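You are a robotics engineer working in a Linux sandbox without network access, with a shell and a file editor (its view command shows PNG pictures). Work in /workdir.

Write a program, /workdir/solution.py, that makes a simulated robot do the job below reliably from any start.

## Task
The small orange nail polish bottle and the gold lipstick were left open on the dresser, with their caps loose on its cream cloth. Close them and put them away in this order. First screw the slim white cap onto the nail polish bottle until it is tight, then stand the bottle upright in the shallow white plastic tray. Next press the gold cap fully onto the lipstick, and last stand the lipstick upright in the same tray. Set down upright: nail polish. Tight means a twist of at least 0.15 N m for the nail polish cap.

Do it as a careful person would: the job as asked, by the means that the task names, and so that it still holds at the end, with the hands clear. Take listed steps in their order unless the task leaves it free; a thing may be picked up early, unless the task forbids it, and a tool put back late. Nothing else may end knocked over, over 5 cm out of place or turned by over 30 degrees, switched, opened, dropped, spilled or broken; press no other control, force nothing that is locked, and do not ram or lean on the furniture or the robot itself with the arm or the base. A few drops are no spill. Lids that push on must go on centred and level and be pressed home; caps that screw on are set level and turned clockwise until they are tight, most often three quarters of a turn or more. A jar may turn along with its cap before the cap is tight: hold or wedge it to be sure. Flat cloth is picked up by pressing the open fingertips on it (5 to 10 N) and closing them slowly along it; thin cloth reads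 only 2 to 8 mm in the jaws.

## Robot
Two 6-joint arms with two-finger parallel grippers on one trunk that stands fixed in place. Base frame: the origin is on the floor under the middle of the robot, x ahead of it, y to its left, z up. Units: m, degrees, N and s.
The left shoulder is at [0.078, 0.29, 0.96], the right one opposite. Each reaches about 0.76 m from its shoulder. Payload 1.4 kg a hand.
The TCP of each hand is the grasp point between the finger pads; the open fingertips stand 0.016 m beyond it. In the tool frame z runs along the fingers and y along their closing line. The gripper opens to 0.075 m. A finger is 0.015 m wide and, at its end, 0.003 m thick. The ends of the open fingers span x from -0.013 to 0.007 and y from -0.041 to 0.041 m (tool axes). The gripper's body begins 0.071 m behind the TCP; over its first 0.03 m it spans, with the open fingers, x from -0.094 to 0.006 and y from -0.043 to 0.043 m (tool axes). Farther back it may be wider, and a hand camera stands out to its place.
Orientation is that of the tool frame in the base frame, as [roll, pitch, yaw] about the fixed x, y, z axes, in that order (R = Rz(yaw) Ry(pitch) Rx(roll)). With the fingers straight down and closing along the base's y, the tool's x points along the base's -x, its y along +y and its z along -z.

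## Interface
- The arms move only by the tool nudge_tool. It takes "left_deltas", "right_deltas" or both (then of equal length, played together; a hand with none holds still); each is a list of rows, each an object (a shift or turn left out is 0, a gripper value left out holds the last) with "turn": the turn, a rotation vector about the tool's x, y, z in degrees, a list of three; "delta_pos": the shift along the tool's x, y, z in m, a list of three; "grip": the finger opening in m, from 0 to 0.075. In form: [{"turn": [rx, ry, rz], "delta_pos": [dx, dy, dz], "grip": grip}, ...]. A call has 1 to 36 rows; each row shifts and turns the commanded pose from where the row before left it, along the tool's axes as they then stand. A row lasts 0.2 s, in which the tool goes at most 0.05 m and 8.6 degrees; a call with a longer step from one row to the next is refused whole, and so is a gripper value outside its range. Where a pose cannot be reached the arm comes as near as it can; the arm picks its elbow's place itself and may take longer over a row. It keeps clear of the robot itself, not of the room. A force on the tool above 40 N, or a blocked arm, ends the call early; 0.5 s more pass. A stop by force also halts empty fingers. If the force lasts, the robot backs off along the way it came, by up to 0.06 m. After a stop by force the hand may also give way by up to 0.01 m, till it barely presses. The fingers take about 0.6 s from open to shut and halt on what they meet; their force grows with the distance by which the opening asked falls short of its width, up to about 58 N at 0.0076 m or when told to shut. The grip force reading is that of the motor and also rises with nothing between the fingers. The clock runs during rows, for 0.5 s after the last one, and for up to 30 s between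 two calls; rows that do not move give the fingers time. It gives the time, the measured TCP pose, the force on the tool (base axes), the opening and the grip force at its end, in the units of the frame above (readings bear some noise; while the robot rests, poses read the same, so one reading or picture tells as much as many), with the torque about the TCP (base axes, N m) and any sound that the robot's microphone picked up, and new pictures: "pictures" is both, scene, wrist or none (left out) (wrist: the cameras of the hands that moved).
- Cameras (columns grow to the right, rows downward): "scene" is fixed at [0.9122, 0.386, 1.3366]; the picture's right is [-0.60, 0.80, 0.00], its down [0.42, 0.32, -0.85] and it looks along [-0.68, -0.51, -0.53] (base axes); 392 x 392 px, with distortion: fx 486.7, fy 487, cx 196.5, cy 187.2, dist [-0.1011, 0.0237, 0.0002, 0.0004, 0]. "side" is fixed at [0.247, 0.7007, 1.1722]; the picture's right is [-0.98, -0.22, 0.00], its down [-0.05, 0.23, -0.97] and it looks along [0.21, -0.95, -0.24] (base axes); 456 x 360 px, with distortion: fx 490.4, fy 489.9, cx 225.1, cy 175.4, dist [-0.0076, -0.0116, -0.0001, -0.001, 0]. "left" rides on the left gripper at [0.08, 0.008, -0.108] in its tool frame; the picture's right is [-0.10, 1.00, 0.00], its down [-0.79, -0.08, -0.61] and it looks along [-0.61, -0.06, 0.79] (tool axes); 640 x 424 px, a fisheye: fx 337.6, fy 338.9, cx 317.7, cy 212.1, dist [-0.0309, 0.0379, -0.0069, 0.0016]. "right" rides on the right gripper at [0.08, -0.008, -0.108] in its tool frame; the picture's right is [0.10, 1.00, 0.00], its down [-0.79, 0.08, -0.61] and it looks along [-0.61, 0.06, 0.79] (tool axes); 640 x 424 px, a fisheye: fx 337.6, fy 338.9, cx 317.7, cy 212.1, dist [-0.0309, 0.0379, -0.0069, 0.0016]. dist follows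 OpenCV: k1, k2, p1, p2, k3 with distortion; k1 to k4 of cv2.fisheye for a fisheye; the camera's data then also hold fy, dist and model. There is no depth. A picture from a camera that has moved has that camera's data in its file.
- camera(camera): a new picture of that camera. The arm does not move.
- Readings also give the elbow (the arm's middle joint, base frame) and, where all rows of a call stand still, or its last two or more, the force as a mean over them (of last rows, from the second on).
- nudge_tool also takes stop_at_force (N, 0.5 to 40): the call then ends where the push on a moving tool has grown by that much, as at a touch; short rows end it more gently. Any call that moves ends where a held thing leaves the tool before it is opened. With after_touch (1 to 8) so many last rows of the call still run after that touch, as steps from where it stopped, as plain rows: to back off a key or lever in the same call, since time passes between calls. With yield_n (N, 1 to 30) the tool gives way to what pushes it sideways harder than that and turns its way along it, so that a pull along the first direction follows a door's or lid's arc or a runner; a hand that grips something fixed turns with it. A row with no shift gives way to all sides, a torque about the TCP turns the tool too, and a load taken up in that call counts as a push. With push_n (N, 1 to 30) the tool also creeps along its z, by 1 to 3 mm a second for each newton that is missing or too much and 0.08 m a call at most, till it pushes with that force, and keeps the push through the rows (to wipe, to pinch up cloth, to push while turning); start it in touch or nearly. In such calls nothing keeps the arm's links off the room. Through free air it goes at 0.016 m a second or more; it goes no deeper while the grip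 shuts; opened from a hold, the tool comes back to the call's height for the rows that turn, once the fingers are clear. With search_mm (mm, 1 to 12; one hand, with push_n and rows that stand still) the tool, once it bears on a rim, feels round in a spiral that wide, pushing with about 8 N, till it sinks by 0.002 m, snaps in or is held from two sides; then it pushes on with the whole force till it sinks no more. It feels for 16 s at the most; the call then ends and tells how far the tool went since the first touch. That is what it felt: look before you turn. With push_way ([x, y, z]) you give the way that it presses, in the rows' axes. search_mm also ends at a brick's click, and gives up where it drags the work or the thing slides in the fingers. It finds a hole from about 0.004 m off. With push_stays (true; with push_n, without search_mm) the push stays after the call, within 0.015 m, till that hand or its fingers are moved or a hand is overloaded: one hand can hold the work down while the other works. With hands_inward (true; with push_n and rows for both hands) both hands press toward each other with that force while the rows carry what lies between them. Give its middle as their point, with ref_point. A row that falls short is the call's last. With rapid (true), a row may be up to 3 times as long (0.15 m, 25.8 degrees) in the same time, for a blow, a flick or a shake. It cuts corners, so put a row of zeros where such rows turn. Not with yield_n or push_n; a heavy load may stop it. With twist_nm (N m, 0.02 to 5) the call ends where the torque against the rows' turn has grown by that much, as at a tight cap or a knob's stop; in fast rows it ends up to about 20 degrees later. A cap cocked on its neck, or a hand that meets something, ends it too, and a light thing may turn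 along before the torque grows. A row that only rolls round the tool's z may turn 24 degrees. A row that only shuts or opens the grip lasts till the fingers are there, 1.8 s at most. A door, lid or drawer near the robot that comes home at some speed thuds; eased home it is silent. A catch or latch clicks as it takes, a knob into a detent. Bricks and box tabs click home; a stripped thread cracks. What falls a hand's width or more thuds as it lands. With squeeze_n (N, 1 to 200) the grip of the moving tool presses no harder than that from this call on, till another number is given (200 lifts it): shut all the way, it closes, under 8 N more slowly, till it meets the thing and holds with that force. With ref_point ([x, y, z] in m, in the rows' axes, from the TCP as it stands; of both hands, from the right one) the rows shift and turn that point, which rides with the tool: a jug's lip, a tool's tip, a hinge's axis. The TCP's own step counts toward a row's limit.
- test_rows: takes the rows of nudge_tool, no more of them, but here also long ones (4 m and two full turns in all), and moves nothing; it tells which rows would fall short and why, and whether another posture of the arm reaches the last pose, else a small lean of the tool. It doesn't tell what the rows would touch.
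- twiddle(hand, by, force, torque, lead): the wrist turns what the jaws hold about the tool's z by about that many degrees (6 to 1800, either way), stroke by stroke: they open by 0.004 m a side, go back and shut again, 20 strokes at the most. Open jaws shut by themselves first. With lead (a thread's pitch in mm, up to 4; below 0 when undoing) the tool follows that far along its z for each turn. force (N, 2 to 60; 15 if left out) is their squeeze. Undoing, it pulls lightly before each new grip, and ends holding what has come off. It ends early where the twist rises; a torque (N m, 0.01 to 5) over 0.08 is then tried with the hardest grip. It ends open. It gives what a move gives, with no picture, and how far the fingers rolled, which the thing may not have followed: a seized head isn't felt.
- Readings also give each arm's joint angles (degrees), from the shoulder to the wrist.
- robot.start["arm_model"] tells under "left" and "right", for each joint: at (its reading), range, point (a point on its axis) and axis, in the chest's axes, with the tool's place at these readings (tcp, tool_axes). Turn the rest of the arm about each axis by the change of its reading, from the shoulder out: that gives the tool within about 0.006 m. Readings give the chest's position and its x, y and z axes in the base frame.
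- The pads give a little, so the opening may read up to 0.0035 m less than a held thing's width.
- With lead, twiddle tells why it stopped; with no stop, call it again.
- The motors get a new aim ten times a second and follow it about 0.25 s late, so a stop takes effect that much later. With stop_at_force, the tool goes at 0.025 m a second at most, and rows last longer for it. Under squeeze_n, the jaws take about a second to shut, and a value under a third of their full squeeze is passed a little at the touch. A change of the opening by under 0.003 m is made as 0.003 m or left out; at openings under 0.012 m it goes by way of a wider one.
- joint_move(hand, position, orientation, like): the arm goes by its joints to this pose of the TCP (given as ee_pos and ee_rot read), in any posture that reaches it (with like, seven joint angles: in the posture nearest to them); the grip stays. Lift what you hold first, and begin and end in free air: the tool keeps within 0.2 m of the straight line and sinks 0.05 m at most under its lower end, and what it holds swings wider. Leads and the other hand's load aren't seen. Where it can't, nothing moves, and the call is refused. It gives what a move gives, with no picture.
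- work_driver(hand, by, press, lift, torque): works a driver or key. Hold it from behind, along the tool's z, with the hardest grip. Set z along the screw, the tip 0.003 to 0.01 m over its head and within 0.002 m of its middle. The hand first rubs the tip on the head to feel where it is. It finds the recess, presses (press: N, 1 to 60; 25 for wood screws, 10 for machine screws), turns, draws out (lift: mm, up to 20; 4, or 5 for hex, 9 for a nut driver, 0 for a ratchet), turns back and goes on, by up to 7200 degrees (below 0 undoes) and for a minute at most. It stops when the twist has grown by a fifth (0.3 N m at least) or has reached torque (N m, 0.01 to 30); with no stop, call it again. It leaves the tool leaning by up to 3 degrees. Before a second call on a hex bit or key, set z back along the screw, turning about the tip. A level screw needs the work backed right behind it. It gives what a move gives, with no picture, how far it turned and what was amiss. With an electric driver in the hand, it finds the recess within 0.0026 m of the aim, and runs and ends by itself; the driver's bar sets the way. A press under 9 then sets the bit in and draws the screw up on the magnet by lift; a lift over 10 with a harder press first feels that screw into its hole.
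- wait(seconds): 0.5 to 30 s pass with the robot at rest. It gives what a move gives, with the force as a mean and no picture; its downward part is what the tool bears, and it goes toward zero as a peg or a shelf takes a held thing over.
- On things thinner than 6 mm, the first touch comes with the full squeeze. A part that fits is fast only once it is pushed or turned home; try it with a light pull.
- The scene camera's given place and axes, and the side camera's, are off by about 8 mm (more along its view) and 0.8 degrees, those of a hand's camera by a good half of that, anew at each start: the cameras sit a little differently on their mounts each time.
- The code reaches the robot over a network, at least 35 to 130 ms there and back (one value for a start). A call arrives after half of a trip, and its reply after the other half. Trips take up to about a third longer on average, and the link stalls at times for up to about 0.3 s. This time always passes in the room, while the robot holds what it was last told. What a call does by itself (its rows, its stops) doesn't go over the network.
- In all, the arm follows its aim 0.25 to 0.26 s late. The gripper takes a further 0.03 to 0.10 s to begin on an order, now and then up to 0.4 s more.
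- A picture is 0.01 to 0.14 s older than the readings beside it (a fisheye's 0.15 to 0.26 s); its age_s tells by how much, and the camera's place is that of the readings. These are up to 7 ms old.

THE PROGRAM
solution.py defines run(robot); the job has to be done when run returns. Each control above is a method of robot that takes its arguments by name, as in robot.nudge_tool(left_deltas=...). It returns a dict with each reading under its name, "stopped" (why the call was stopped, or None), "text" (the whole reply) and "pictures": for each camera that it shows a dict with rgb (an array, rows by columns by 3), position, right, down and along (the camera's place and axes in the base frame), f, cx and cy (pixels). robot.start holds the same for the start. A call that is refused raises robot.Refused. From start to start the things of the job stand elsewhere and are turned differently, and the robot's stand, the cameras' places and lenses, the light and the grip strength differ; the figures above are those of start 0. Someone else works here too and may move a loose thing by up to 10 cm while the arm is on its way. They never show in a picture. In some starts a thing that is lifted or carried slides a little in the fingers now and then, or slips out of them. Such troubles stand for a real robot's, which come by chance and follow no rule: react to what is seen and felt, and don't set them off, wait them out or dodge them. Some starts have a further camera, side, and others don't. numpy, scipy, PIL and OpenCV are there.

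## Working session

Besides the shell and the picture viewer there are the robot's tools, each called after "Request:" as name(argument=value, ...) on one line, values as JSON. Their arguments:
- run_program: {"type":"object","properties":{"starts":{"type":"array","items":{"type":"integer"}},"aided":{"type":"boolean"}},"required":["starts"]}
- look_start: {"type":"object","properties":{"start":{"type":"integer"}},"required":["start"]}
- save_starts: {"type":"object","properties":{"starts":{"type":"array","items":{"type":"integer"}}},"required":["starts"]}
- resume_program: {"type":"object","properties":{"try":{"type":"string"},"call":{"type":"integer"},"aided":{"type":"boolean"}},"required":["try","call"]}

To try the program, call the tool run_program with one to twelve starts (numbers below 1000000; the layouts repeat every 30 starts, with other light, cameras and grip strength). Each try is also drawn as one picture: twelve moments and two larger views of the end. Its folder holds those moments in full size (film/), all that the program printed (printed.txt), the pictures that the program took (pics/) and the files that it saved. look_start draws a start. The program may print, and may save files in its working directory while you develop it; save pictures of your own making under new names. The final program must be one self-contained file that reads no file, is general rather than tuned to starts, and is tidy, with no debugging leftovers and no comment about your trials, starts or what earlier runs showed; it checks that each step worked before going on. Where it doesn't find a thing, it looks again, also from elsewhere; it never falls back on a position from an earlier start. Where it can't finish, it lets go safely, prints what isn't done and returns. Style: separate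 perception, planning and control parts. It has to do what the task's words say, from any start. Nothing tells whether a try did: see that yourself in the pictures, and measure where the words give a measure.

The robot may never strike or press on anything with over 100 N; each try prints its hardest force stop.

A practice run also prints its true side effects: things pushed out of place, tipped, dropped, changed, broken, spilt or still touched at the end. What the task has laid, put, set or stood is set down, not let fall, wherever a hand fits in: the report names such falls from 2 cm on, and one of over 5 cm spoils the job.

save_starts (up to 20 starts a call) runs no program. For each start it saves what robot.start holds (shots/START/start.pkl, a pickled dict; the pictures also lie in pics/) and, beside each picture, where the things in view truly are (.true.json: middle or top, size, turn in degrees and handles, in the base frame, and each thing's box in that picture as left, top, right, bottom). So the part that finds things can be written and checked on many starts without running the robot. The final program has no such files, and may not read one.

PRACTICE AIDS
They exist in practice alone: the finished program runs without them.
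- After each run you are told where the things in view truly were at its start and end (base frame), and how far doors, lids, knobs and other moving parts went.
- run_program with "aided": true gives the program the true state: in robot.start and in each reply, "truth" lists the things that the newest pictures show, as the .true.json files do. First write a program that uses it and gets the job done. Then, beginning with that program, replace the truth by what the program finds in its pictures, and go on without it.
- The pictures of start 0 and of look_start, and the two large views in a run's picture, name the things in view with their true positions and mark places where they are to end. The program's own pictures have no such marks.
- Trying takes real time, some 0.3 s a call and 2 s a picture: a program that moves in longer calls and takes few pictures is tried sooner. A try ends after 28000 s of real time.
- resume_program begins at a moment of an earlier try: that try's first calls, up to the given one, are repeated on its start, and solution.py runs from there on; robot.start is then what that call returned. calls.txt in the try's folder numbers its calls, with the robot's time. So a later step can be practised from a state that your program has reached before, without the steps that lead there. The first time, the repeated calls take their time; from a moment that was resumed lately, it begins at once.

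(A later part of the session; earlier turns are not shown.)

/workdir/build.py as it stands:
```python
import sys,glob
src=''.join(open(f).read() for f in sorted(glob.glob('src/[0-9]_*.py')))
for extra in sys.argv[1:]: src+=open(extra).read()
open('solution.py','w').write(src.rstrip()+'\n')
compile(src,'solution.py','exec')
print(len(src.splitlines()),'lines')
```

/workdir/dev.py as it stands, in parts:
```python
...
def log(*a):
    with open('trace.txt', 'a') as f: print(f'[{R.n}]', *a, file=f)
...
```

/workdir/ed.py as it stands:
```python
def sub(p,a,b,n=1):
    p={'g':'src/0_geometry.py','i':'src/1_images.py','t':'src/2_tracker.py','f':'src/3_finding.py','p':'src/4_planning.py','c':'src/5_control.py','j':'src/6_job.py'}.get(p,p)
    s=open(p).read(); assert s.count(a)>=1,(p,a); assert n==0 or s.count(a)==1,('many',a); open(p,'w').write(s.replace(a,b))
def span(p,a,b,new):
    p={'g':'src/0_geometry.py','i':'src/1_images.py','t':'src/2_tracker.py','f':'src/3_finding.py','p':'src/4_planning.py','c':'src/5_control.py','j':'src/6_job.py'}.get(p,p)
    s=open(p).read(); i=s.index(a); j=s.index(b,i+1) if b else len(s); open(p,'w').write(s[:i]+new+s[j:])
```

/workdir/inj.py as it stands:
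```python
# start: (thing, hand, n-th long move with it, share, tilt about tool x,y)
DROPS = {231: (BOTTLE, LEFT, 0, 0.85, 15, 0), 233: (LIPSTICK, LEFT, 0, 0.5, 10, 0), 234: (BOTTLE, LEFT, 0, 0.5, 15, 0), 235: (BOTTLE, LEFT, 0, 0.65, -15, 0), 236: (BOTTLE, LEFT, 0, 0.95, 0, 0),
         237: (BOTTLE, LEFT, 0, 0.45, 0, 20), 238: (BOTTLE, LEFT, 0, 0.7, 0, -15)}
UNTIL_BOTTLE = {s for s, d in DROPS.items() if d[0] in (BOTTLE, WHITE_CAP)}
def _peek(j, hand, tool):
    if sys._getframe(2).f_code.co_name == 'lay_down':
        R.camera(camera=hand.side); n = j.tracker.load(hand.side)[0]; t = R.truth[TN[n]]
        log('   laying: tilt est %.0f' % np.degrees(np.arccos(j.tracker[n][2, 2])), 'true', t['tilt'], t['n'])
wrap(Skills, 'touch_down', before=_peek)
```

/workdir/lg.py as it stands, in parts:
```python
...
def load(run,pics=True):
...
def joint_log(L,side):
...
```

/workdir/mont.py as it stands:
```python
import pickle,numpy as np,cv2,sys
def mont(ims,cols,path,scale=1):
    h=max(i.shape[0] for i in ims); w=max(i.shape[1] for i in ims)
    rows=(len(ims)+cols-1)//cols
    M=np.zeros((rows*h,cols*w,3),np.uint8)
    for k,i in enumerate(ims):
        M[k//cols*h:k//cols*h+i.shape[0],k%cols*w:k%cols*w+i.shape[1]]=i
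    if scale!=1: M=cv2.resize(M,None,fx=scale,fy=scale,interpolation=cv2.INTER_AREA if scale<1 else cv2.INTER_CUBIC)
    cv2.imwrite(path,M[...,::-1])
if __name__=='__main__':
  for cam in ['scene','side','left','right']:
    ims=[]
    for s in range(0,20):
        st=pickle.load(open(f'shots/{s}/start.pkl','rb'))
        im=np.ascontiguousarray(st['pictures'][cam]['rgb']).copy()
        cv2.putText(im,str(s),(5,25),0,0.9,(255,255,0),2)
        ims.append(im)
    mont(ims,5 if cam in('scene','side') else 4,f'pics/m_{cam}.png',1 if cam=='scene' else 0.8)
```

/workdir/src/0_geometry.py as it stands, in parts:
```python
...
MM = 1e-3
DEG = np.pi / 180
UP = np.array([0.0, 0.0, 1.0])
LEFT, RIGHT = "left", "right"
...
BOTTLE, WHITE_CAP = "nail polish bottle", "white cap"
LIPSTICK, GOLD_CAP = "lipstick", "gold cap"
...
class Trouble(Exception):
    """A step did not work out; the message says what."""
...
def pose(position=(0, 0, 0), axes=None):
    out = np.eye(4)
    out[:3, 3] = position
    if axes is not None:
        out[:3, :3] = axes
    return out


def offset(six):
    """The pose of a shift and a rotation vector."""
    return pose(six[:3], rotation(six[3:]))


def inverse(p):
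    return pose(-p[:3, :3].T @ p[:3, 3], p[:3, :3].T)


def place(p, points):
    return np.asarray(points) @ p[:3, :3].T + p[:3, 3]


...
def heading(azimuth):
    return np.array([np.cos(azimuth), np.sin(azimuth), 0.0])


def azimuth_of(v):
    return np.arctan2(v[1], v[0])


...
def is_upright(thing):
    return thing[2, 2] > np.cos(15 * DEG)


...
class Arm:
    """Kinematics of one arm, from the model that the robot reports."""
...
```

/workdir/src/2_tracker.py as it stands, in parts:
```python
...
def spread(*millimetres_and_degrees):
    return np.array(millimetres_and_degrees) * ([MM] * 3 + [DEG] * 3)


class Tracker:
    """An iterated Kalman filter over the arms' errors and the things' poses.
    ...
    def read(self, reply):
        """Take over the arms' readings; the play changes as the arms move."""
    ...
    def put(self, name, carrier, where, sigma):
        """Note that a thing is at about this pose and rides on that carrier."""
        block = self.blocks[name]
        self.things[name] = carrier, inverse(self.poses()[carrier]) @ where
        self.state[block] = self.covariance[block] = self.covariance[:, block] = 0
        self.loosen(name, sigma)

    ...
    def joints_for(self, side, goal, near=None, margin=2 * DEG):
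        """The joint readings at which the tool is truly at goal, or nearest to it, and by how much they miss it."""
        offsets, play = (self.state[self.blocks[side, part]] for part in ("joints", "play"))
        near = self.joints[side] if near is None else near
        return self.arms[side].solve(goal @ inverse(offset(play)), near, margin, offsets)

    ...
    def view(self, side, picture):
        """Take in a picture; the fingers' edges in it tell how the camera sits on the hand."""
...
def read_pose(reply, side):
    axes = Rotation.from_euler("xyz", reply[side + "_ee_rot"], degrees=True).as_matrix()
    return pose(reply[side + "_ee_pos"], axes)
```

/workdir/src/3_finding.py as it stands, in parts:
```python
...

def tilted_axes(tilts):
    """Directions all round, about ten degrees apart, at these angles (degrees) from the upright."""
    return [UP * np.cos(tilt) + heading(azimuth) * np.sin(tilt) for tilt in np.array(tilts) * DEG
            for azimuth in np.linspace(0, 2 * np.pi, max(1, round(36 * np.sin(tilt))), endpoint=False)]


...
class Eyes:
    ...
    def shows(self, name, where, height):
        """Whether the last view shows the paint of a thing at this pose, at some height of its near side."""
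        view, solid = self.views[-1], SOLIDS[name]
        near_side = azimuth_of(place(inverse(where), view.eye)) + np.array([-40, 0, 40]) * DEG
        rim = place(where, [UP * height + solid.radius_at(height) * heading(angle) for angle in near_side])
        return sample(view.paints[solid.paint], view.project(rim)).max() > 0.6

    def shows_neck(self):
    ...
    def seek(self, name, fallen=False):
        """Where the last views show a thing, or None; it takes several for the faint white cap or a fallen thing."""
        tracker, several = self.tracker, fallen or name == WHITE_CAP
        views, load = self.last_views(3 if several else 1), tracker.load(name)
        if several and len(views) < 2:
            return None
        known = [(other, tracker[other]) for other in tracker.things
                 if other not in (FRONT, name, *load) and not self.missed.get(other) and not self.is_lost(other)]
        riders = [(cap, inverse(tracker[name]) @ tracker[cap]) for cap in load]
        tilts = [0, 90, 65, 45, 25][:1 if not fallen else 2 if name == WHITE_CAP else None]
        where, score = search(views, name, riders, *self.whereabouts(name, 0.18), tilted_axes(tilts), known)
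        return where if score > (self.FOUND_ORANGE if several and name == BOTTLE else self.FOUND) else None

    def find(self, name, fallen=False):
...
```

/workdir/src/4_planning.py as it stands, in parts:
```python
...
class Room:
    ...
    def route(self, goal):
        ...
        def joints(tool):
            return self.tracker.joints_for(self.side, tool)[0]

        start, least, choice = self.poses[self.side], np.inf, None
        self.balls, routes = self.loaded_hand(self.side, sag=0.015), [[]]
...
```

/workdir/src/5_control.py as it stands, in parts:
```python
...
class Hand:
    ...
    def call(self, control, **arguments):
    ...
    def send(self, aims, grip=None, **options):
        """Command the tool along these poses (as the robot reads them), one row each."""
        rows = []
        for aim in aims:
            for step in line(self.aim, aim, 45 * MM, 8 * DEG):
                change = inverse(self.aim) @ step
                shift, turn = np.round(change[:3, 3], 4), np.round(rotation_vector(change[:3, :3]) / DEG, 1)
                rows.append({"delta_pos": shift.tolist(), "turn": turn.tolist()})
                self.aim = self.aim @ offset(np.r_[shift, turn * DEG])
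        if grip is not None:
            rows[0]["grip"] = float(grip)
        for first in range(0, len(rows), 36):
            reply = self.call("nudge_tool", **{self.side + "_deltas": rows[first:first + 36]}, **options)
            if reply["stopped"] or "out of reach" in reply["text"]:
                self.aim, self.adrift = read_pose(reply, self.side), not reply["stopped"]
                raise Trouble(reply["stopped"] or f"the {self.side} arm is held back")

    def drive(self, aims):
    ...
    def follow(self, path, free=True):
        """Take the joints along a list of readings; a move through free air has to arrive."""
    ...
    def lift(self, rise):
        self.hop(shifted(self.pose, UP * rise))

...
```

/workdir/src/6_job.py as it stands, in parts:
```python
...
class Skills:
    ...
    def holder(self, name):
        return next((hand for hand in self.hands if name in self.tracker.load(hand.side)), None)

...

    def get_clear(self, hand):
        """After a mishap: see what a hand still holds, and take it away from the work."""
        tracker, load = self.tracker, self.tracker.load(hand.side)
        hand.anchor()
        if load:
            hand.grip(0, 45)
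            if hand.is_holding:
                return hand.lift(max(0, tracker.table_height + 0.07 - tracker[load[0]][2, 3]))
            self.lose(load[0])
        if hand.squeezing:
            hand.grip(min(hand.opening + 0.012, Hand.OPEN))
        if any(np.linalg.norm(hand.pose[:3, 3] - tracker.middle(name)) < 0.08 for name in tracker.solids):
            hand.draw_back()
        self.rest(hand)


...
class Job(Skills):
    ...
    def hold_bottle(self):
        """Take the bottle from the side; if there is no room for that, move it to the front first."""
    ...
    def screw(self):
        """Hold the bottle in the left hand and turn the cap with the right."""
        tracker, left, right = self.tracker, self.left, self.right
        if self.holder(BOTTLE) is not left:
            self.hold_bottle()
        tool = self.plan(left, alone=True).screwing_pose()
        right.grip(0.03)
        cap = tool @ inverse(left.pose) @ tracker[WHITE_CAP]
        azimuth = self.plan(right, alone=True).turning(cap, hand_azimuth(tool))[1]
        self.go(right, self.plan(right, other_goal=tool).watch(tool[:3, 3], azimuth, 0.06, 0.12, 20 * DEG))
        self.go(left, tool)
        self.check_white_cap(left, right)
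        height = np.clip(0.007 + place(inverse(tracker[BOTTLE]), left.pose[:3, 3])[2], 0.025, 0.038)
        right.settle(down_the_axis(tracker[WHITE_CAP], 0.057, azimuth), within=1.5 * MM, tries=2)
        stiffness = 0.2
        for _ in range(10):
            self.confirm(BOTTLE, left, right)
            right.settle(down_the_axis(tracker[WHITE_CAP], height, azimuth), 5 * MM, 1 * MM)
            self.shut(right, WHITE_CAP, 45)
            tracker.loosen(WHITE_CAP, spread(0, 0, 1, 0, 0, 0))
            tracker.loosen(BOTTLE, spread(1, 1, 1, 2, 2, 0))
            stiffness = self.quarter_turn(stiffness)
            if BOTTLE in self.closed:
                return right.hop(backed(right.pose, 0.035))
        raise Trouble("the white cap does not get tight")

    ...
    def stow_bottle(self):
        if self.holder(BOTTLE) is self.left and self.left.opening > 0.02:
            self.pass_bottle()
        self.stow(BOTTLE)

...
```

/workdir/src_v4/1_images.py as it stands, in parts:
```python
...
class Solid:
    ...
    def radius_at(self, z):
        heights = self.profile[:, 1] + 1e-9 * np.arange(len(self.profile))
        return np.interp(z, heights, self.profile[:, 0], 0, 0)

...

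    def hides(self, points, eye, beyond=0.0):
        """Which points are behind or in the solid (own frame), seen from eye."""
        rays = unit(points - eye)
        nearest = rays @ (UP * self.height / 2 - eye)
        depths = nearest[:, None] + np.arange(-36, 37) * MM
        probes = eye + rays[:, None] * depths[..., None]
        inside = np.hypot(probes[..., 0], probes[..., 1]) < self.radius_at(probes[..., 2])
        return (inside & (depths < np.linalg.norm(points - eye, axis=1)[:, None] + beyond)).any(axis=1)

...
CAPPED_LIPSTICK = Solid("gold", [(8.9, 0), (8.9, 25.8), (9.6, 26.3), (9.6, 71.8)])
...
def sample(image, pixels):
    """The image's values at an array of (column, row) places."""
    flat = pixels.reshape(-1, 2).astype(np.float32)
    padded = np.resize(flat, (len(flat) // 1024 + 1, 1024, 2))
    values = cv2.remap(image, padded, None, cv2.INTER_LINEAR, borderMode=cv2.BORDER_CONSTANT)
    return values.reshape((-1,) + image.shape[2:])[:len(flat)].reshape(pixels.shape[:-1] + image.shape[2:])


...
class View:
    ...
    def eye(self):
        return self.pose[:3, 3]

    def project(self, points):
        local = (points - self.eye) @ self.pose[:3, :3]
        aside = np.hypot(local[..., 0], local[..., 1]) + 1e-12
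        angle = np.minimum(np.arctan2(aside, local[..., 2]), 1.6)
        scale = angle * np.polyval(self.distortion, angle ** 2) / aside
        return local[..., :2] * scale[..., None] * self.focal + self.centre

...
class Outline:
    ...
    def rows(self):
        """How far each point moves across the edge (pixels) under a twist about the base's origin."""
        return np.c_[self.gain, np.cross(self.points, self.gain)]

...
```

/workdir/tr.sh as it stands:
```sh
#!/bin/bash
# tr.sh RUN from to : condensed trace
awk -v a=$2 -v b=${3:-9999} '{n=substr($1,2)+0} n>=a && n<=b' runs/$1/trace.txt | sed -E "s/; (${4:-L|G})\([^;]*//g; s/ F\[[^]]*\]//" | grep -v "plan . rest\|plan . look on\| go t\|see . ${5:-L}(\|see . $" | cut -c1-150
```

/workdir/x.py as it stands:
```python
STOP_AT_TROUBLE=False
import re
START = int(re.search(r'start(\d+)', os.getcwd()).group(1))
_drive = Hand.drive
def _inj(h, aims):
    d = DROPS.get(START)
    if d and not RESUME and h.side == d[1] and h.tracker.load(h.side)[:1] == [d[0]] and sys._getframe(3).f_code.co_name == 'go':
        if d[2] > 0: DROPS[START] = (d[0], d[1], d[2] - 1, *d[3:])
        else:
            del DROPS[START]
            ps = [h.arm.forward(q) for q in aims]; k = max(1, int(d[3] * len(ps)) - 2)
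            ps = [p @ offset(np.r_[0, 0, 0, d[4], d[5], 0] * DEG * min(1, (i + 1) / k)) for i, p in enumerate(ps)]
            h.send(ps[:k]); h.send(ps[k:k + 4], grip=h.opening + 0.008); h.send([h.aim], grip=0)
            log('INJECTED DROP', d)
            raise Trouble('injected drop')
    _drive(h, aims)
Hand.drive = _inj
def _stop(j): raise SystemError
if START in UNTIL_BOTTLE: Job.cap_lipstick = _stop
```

```bash
cd /workdir && cat > e1.py <<'EOF'
from ed import *
sub('c','''            reply = self.call("nudge_tool", **{self.side + "_deltas": rows[first:first + 36]}, **options)
            if reply["stopped"] or "out of reach" in reply["text"]:
                self.aim, self.adrift = read_pose(reply, self.side), not reply["stopped"]
                raise Trouble(reply["stopped"] or f"the {self.side} arm is held back")
''','''            held = self.opening if self.squeezing and grip is None else 0
            reply = self.call("nudge_tool", **{self.side + "_deltas": rows[first:first + 36]}, **options)
            slid = self.opening < held - 5 * MM
            if reply["stopped"] or slid or "out of reach" in reply["text"]:
                self.aim, self.adrift = read_pose(reply, self.side), not reply["stopped"]
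                raise Trouble(reply["stopped"] or f"the {self.side} hand {'loses its grip' if slid else 'is held back'}")
''')
sub('j','''            if hand.is_holding:
                return hand.lift(''','''            if hand.is_holding:
                self.note_slide(hand)
                return hand.lift(''')
sub('j','''    def get_clear(self, hand):''','''    def grips_body(self, hand):
        """Whether a hand holds the bottle by its wide body."""
        return self.holder(BOTTLE) is hand and hand.opening > 0.02

    def note_slide(self, hand):
        """A bottle that was taken by its body and now feels narrow has slid down and hangs by its cap."""
        bottle = self.tracker[BOTTLE]
        height = place(inverse(bottle), hand.pose[:3, 3])[2]
        if self.holder(BOTTLE) is hand and not self.grips_body(hand) and height < 0.035:
            self.tracker.put(BOTTLE, hand.side, bottle @ pose(UP * (height - 0.062)), spread(3, 3, 9, 4, 4, 0.1))

    def get_clear(self, hand):''')
sub('j','''        if self.holder(BOTTLE) is not left:
            self.hold_bottle()''','''        if not self.grips_body(left):
            self.hold_bottle()''')
sub('j','''        if self.holder(BOTTLE) is self.left and self.left.opening > 0.02:''','''        if self.grips_body(self.left):''')
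EOF
python3 e1.py; cat t4.py; ./tr.sh 036_start233 270 335 B B | head -60
```

```text
from lg import *
from mont import mont
ims=[]
st=pickle.load(open('shots/23/start.pkl','rb'))
for run,calls in (('036_start233',(285,287,289,322,324,326)),('035_start233',(244,246,248,253,256,259))):
    L=load(run); by={l[0]:l for l in L}
    for n in calls:
        o=by[n][3]; (side,p),=o['pictures'].items(); T=Tracker(st); T.__dict__.update(o['tracker']); v=T.view(side,p); T.follow(v,[LIPSTICK,GOLD_CAP])
        px=v.project(place(T[LIPSTICK],np.outer([0.036,0.0263,-0.005],UP))); x,y=px[0].astype(int)
        im=np.pad(p['rgb'],((100,100),(100,100),(0,0)))[y+10:y+190,x+10:x+190].copy()
        im=cv2.resize(im,None,fx=1.5,fy=1.5,interpolation=cv2.INTER_CUBIC); cv2.circle(im,tuple(((px[2]-[x,y]+90)*1.5).astype(int).tolist()),2,(255,0,0),-1); ims.append(im)
mont(ims,4,'pics/a.png')
[271] INJECTED DROP ('lipstick', 'left', 0, 0.5, 10, 0)
[271] == get_clear cpu 35
[272] == get_clear cpu 35
[273] l grip t392.2 (489 -8 962 az-43 p53)  w0.0
[274] l grip t393.2 (489 -8 962 az-43 p53)  w0.012
[276] l grip t399.3 (224 205 1002 az-30 p16)  w0.0745
[276] == stow_lipstick cpu 36
[283]    tray 1 0.54 [394. -93. 799.] ([0.403, -0.089, 0.819], 283)
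[283]    search L 3 0.84 [457.   9. 808.] az-20 tilt90 true [[0.473, 0.009, 0.811], 90, 283]
[283]    see r L(0.58) 458 7 809/90 d-15,-2,-2/90; G(1.00) 474 2 809/90 d17,-11,-2/90
[289]    tray 1 0.55 [392. -95. 799.] ([0.403, -0.089, 0.819], 289)
[289] == stand_up cpu 41
[291]    grasp l G (466 7 818 az-17 p19) crowd 0.39
[292] l grip t434.3 (224 206 1002 az-30 p15)  w0.0325
[296] l settle t442.1 (460 15 845 az-17 p19) err [-0.4  0.4 -1. ] w0.0325
[299] l settle t445.7 (468 5 822 az-17 p20) err [ 1.9 -1.3  3.4] w0.0325
[303] l settle t449.5 (467 7 821 az-17 p19) err [1.1 0.1 2.4] w0.0325
[304] l grip t450.7 (466 8 821 az-17 p19)  w0.0188
[306]    plan l lay the lipstick down (501 15 829 az67 p20) crowd 0.00 [ 4.   3.3  1.1  1.2  1.4 12.9  7.1]
[306]    route 3 [ 5.2  4.3  0.3  2.6  1.3 10.4  5.7] ['B', 'W', 'tray', 'dres']
[308]    laying: tilt est 90 true 90 308
[309] l settle t488.9 (500 15 830 az67 p20) err [-0.7  0.2 -1.1] w0.0185
[310] l sink t492.9 (502 14 820 az67 p20) err [ 1.4 -1.4  5.6] w0.0185
[311] l grip t494.3 (506 11 823 az67 p21)  w0.0406
[314] l grip t503.1 (224 206 1002 az-30 p16)  w0.0745
[320]    tray 1 0.55 [393. -93. 799.] ([0.403, -0.089, 0.819], 320)
[320]    search L 3 0.95 [501.   3. 808.] az70 tilt90 true [[0.514, 0.011, 0.811], 90, 320]
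[320]    see r L(0.97) 503 1 810/91 d-11,-10,-1/90; G(1.02) 509 16 809/91 d2,20,-2/90
[326] == stand_up cpu 80
[328]    grasp l G (507 17 817 az67 p28) crowd 0.21
[329] l grip t537.4 (225 205 998 az-30 p14)  w0.0325
[333] l settle t546.8 (506 31 843 az67 p28) err [ 0.2 -0.6 -1. ] w0.0325
```

```bash
cd /workdir && python3 build.py && cat lg.py && grep -l "== stow_lipstick" runs/*/trace.txt | wc -l && cat > t5.py <<'EOF'
from lg import *
import glob,os
st=pickle.load(open('shots/23/start.pkl','rb'))
def ends(v,where):
    near=azimuth_of(place(inverse(where),v.eye))+np.linspace(-50,50,7)*DEG
    out=[]
    for hs in (np.linspace(4,22,7),71.8-np.linspace(4,22,7)):
        pts=place(where,[UP*h*MM+0.009*heading(a) for h in hs for a in near]); px=v.project(pts)
        ok=v.shows(px)&(sample(v.paints['gold'],px)>0.3)
        if ok.mean()<0.4: return None
        c=sample(v.rgb,px)[ok].mean(axis=0)/v.tint
        out.append(np.log(c[1:]/c[0]))
    return np.r_[out[0],out[1],out[1]-out[0]]
np.set_printoptions(precision=2,suppress=True)
def go(run,calls):
    L=load(run); by={l[0]:l for l in L}
    for n in calls or [l[0] for l in L if l[1]=='camera'][-5:]:
        o=by[n][3]; (side,p),=o['pictures'].items(); T=Tracker(st); T.__dict__.update(o['tracker']); v=T.view(side,p); T.follow(v,[LIPSTICK,GOLD_CAP])
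        e=ends(v,T[LIPSTICK])
        if e is not None: print(run,n,side[0],e)
go('036_start233',(279,281,283,285,287,289,316,318,320,322,324,326)); go('035_start233',(244,246,248,253,256,259))
for f in sorted(glob.glob('runs/02[5-9]*/trace.txt'))[-14:]:
    if '== stow_lipstick' in open(f).read():
        try: go(f.split('/')[1],None)
        except Exception as e: print(f,repr(e)[:80])
EOF
OMP_NUM_THREADS=1 python3 t5.py
```

```text
2229 lines
import pickle,glob,sys,cv2,os
exec(''.join(open(f).read() for f in sorted(glob.glob('/workdir/'+os.environ.get('SRC','src')+'/[0-9]_*.py'))))
np.set_printoptions(precision=2,suppress=True,linewidth=220)
TN={BOTTLE:'nail polish',WHITE_CAP:'nail polish cap',LIPSTICK:'lipstick',GOLD_CAP:'lipstick cap'}
def load(run,pics=True):
    run=sorted(glob.glob(f'/workdir/runs/{run}*'),key=len)[0]
    L=pickle.load(open(run+'/log.pkl','rb'))
    if pics:
        import json
        files=sorted(glob.glob(run+'/pics/*.png'))
        meta={f:json.load(open(f[:-4]+'.json')) for f in files}
        used=set()
        for n,name,kw,o in L:
            for c,p in o['pictures'].items():
                for f in files:
                    if f not in used and f.endswith(c+'.png') and np.allclose(meta[f]['position'],p['position'],atol=1e-5):
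                        used.add(f); p['file']=f; p['rgb']=cv2.imread(f)[...,::-1].copy(); break
    return L
def joint_log(L,side):
    st=L[0][3]; arm=Arm(st,side); aim=read_pose(st,side); out=[]
    rq=lambda o: arm.solve(read_pose(o,side),np.array(o[side+'_joint angles'])[Arm.JOINTS]*DEG)[0]
    q=rq(st); qa=q
    for n,name,kw,o in L[1:]:
        if name=='nudge_tool' and side+'_deltas' in kw:
            qs=[qa]
            for r in kw[side+'_deltas']:
                aim=aim@offset(np.r_[r.get('delta_pos',[0,0,0]),np.array(r.get('turn',[0,0,0]))*DEG]); qs.append(arm.solve(aim,qs[-1])[0])
            q2=rq(o); F=np.r_[o[side+'_ft_force'],o[side+'_torque']]
            out.append(dict(n=n,q0=q,q=q2,aims=np.array(qs),tau=arm.jacobian(q2).T@F,F=F,t=o['t'],p=read_pose(o,side),aim=aim)); q=q2; qa=qs[-1]
    return out
def overlay(T,view,names=None,crop=None,scale=3,size=110,fingers=True):
    side=view.side; P=T.aim(view); im=np.clip(view.rgb,0,255).astype(np.uint8)
    names=names or T.solids
    c=np.mean([view.project(place(P[n],UP*SOLIDS[n].height/2)) for n in names],0) if crop is None else np.array(crop)
    x0,y0=(c-np.array([size,min(size,424)])/2).astype(int)
    M=np.array([[scale,0,-x0*scale],[0,scale,-y0*scale]],float)
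    im=cv2.warpAffine(im,M,(int(size*scale),int(min(size,424)*scale)),flags=cv2.INTER_CUBIC)
    O=[(T.outline(view,n,P)[0],(0,255,0)) for n in T.solids]
    if fingers: O.append((finger_outline(view,P[side],T.openings[side]),(0,255,255)))
    for o,col in O:
        for p in o.pixels: cv2.circle(im,tuple(np.round((p-[x0,y0])*scale).astype(int).tolist()),0,col,-1)
    extra=[]
    if TRAY in P: c4=np.array([[1,1],[1,-1],[-1,-1],[-1,1],[1,1]])*Tray.HALF; extra+=[place(P[TRAY],[*(a+(b-a)*t),Tray.HEIGHT]) for a,b in zip(c4,c4[1:]) for t in np.linspace(0,1,20)]
    if FRONT in P: extra+=[place(P[FRONT],[0,t,0]) for t in np.linspace(-.3,.3,80)]
    for p in extra: cv2.circle(im,tuple(np.round((view.project(p)-[x0,y0])*scale).astype(int).tolist()),1,(255,0,255),-1)
    return np.ascontiguousarray(im[::-1,::-1])
45
036_start233 285 r [-0.21 -0.93 -0.28 -1.43 -0.07 -0.5 ]
036_start233 287 r [-0.23 -1.01 -0.32 -1.37 -0.09 -0.36]
036_start233 289 r [-0.23 -1.04 -0.3  -1.43 -0.08 -0.39]
036_start233 322 r [-0.21 -0.82 -0.24 -1.06 -0.03 -0.24]
036_start233 324 r [-0.2  -0.97 -0.28 -1.45 -0.08 -0.48]
036_start233 326 r [-0.21 -1.   -0.26 -1.24 -0.05 -0.25]
035_start233 244 r [-0.3  -1.49 -0.23 -1.06  0.07  0.43]
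035_start233 246 r [-0.32 -1.36 -0.22 -0.96  0.09  0.4 ]
035_start233 248 r [-0.3  -1.4  -0.22 -0.99  0.08  0.41]
035_start233 253 r [-0.18 -0.98 -0.2  -0.8  -0.02  0.18]
035_start233 256 r [-0.17 -0.92 -0.19 -0.77 -0.03  0.15]
028_start147 342 r [-0.25 -1.21 -0.2  -1.    0.04  0.21]
028_start147 343 r [-0.24 -1.19 -0.2  -0.97  0.04  0.21]
028_start147 344 l [-0.25 -1.25 -0.2  -0.95  0.05  0.3 ]
028_start147 345 r [-0.24 -1.18 -0.2  -0.98  0.04  0.2 ]
028_start147 346 l [-0.25 -1.31 -0.2  -0.98  0.05  0.33]
029_start140 285 r [-0.26 -1.3  -0.21 -0.93  0.05  0.37]
029_start140 286 r [-0.27 -1.32 -0.21 -0.94  0.06  0.38]
029_start140 287 l [-0.26 -1.19 -0.19 -0.72  0.07  0.47]
029_start140 288 r [-0.27 -1.3  -0.21 -0.94  0.06  0.37]
029_start140 289 l [-0.26 -1.18 -0.19 -0.72  0.07  0.46]
029_start146 237 r [-0.25 -1.17 -0.19 -0.86  0.06  0.3 ]
029_start146 238 r [-0.25 -1.18 -0.19 -0.87  0.06  0.31]
029_start146 239 l [-0.24 -1.21 -0.19 -0.91  0.05  0.3 ]
029_start146 240 r [-0.26 -1.17 -0.19 -0.87  0.07  0.3 ]
029_start146 241 l [-0.25 -1.2  -0.19 -0.91  0.05  0.29]
029_start149 269 r [-0.26 -1.26 -0.19 -0.92  0.07  0.34]
029_start149 270 r [-0.26 -1.29 -0.19 -0.93  0.07  0.36]
029_start149 271 l [-0.26 -1.26 -0.18 -0.81  0.08  0.45]
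029_start149 272 r [-0.26 -1.3  -0.19 -0.93  0.07  0.37]
029_start149 273 l [-0.26 -1.26 -0.19 -0.81  0.08  0.46]
029_start150 223 r [-0.25 -1.23 -0.18 -0.96  0.07  0.27]
029_start150 224 r [-0.25 -1.25 -0.19 -0.97  0.07  0.29]
029_start150 225 l [-0.26 -1.33 -0.21 -0.98  0.05  0.36]
029_start150 226 r [-0.25 -1.24 -0.19 -0.96  0.07  0.28]
029_start150 227 l [-0.26 -1.35 -0.21 -1.    0.05  0.35]
029_start151 262 r [-0.27 -1.33 -0.21 -0.98  0.06  0.34]
029_start151 263 r [-0.27 -1.35 -0.22 -1.    0.06  0.35]
029_start151 264 l [-0.26 -1.29 -0.21 -0.97  0.05  0.33]
029_start151 265 r [-0.27 -1.32 -0.21 -0.98  0.06  0.34]
029_start151 266 l [-0.26 -1.28 -0.21 -0.96  0.05  0.32]
029_start152 262 r [-0.27 -1.32 -0.24 -1.02  0.04  0.29]
029_start152 263 r [-0.28 -1.32 -0.24 -1.02  0.04  0.3 ]
029_start152 264 l [-0.28 -1.29 -0.22 -0.82  0.06  0.47]
029_start152 265 r [-0.27 -1.31 -0.24 -1.02  0.03  0.29]
029_start152 266 l [-0.28 -1.29 -0.22 -0.82  0.06  0.47]
029_start153 269 r [-0.27 -1.28 -0.2  -0.97  0.07  0.32]
029_start153 270 r [-0.27 -1.32 -0.21 -0.99  0.07  0.33]
029_start153 271 l [-0.28 -1.4  -0.22 -1.    0.06  0.4 ]
029_start153 272 r [-0.28 -1.32 -0.2  -0.97  0.07  0.35]
029_start153 273 l [-0.28 -1.42 -0.22 -1.01  0.06  0.41]
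029_start154 267 r [-0.26 -1.23 -0.2  -0.89  0.06  0.34]
029_start154 268 r [-0.25 -1.18 -0.2  -0.9   0.05  0.29]
029_start154 269 l [-0.25 -1.3  -0.2  -0.97  0.05  0.33]
029_start154 270 r [-0.25 -1.2  -0.2  -0.89  0.05  0.31]
029_start154 271 l [-0.25 -1.29 -0.2  -0.95  0.05  0.34]
029_start155 317 r [-0.26 -1.23 -0.18 -0.87  0.08  0.36]
029_start155 318 r [-0.26 -1.24 -0.18 -0.87  0.08  0.37]
029_start155 319 l [-0.25 -1.27 -0.19 -0.86  0.06  0.41]
029_start155 320 r [-0.26 -1.22 -0.18 -0.87  0.08  0.36]
029_start155 321 l [-0.26 -1.32 -0.2  -0.89  0.06  0.43]
029_start156 237 r [-0.29 -1.46 -0.24 -1.03  0.05  0.43]
029_start156 238 r [-0.28 -1.4  -0.24 -1.03  0.04  0.38]
029_start156 239 l [-0.27 -1.35 -0.22 -0.99  0.05  0.36]
029_start156 240 r [-0.28 -1.42 -0.24 -1.01  0.05  0.4 ]
029_start156 241 l [-0.27 -1.36 -0.22 -0.98  0.05  0.38]
029_start157 272 r [-0.25 -1.21 -0.17 -0.85  0.08  0.36]
029_start157 273 r [-0.26 -1.24 -0.17 -0.86  0.09  0.38]
029_start157 274 l [-0.25 -1.18 -0.19 -0.76  0.06  0.42]
029_start157 275 r [-0.25 -1.21 -0.17 -0.85  0.08  0.36]
029_start157 276 l [-0.25 -1.21 -0.19 -0.78  0.06  0.43]
```

```bash
cd /workdir && cat > t6.py <<'EOF'
from lg import *
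L=load('036_start238',False)
for e in joint_log(L,'left'):
    if e['n']==54:
        print(np.degrees(e['aims'])[::2]); print(np.degrees(e['q']))
print([l[3]['text'] for l in L if l[0]==54][0][:900])
print(np.degrees(Arm(L[0][3],'left').limits).T)
EOF
python3 t6.py; ./tr.sh 036_start238 48 58
```

```text
[[ 14.59  44.9  129.43 -75.19  25.29  -9.32]
 [ 14.11  47.35 129.31 -84.3   24.71  -2.91]
 [ 13.78  42.76 130.33 -87.97  24.4    3.68]
 [ 13.87  38.9  131.22 -88.    24.79   6.66]
 [ 16.77  38.07 131.84 -88.    25.86   6.24]
 [ 23.61  36.38 134.19 -88.    28.36   5.36]]
[ 14.01  40.84 130.96 -86.51  24.91   5.44]
t: 86.8
left_ee_pos: [0.4407, 0.0476, 0.8935]
left_ee_rot: [-30.5, 87.7, -109.7]
left_ft_force: [1.5, -0.8, -4.0]
left_torque: [0.05, 0.04, 0.08]
left_width: 0.0281
left_grip_force: 56.6
left_joint angles: [14.0, 40.9, 0.0, 130.9, -86.5, 24.9, 5.4]
left_elbow: [0.247, 0.2531, 1.16]
left hand out of reach, approached as far as the arm can: row 6 (row 6: joint 4 at its end (1 is at the shoulder); short by 0.006 m and 2.0 degrees)
right_ee_pos: [0.2794, -0.0615, 0.9994]
right_ee_rot: [178.5, 20.1, -167.1]
right_ft_force: [0.2, -1.0, -3.2]
right_torque: [0.0, -0.02, -0.01]
right_width: 0.0304
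right_grip_force: 0.0
right_joint angles: [48.4, 3.2, 0.0, 96.5, 62.8, 100.3, 33.6]
right_elbow: [0.0831, -0.274, 1.224]
left joints allow a turn about the tool's z of: [20.0, -100.0]
chest position: [-0.0, -0.0001, 0.9599]
chest axes: [[1.0, 0.0, 0.0], [0.0, 1.0, 0.0], [0.0, 0.0, 1.0]]
[[-148.  -88.    2.  -88.    2. -118.]
 [ 173.  118.  175.   88.  178.  118.]]
[48]    see r B(-); W(0.60) 444 46 854/0 d-5,6,-4/0
[49] l grip t77.8 (443 53 812 az-78 p85)  w0.0281
[50]    see r B(-); W(0.68) 445 47 855/1 d-7,6,-3/1
[51]    plan l offer the cap (336 -43 873 az-90 p84) crowd 0.01 [ 9.1 13.4  1.2  0.9  4.3  6.6]
[52] r grip t81.7 (319 -5 903 az21 p45)  w0.0304
[54] == get_clear cpu 15
[56] r grip t91.1 (224 -206 1001 az30 p15)  w0.075
[56] == get_clear cpu 15
[58] l grip t92.6 (441 52 885 az-78 p91)  w0.0281
```

```bash
cd /workdir && cat > e2.py <<'EOF'
from ed import *
sub('p','''            return self.tracker.joints_for(self.side, tool)[0]

        start, least''','''            return self.tracker.joints_for(self.side, tool, margin=self.JOINT_MARGINS)[0]

        start, least''')
sub('f','''def tilted_axes(tilts):''','''def is_reversed(views, lipstick):
    """Whether the closed lipstick lies the other way round than this pose has it; its cap is the paler gold."""
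    paler = 0
    for view in views:
        ends = [view.project(CAPPED_LIPSTICK.near_side(lipstick, view.eye, heights))
                for heights in np.linspace([4, 50], [22, 68], 7).T * MM]
        gold = sample(view.paints["gold"], np.array(ends))
        red, _, blue = (sample(view.rgb, np.array(ends)) * gold[..., None]).sum(axis=1).T + 1
        paler += gold.sum(axis=1).min() * np.diff(np.log(blue / red))[0]
    return paler < 0


def tilted_axes(tilts):''')
sub('f','''        return where if score > (self.FOUND_ORANGE if several and name == BOTTLE else self.FOUND) else None
''','''        if score <= (self.FOUND_ORANGE if several and name == BOTTLE else self.FOUND):
            return None
        if name == LIPSTICK and riders and not is_upright(where) and is_reversed(views, where):
            return where @ offset([0, 0, CAPPED_LIPSTICK.height, 0, np.pi, 0])
        return where
''')
sub('f','''        near_side = azimuth_of(place(inverse(where), view.eye)) + np.array([-40, 0, 40]) * DEG
        rim = place(where, [UP * height + solid.radius_at(height) * heading(angle) for angle in near_side])
        return sample(view.paints[solid.paint], view.project(rim)).max() > 0.6
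''','''        return sample(view.paints[solid.paint], view.project(solid.near_side(where, view.eye, [height]))).max() > 0.6
''')
sub('i','''    def hides(self, points, eye, beyond=0.0):''','''    def near_side(self, where, eye, heights):
        """Points at these heights on the side that the solid, at the pose where, turns to the eye."""
        angles = azimuth_of(place(inverse(where), eye)) + np.array([-40, 0, 40]) * DEG
        return place(where, [UP * z + self.radius_at(z) * heading(angle) for z in heights for angle in angles])

    def hides(self, points, eye, beyond=0.0):''')
EOF
python3 e2.py; cat > t7.py <<'EOF'
from lg import *
st=pickle.load(open('shots/23/start.pkl','rb'))
def go(run,calls):
    L=load(run); by={l[0]:l for l in L}
    for n in calls:
        o=by[n][3]; (side,p),=o['pictures'].items(); T=Tracker(st); T.__dict__.update(o['tracker']); v=T.view(side,p)
        w=T[LIPSTICK]
        print(run,n,is_reversed([v],w),is_reversed([v],w@offset([0, 0, CAPPED_LIPSTICK.height, 0, np.pi, 0])))
go('036_start233',(285,287,289,322,324,326)); go('035_start233',(244,246,248,253,256,259))
EOF
export OMP_NUM_THREADS=1; python3 t7.py; time python3 sim.py 0 1 2 3 4 5 12 21 26 28 2>&1 | tail -12
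```

```text
036_start233 285 True False
036_start233 287 True False
036_start233 289 True False
036_start233 322 True False
036_start233 324 True False
036_start233 326 True False
035_start233 244 False True
035_start233 246 False True
035_start233 248 False True
035_start233 253 False True
035_start233 256 False True
035_start233 259 True False
0 t226 
1 t226 
2 t226 tray 10(cap_lipstick:rlook l(575 16 861 az-29 p53))
3 t223 
4 t225 
5 t224 tray 14(cap_lipstick:rlook l(544 -68 861 az-37 p53))
12 t221 
21 t225 
26 t230 flow 5(survey:rrest r(313 -234 1024 az1 p1))
28 t226 
real	2m30.705s
user	2m29.801s
sys	0m0.259s
```

```bash
cd /workdir && python3 - <<'EOF'
s=open('inj.py').read()
i=s.index('DROPS ='); j=s.index('UNTIL_BOTTLE')
s=s[:i]+'''DROPS = {231: (BOTTLE, LEFT, 0, 0.85, 15, 0), 233: (LIPSTICK, LEFT, 0, 0.5, 10, 0), 236: (BOTTLE, LEFT, 0, 0.95, 0, 0),
         238: (BOTTLE, LEFT, 0, 0.7, 0, -15), 232: (LIPSTICK, LEFT, 0, 0.3, -10, 10)}
'''+s[j:]
open('inj.py','w').write(s)
EOF
python3 build.py dev.py inj.py x.py
```

```text
2385 lines
```

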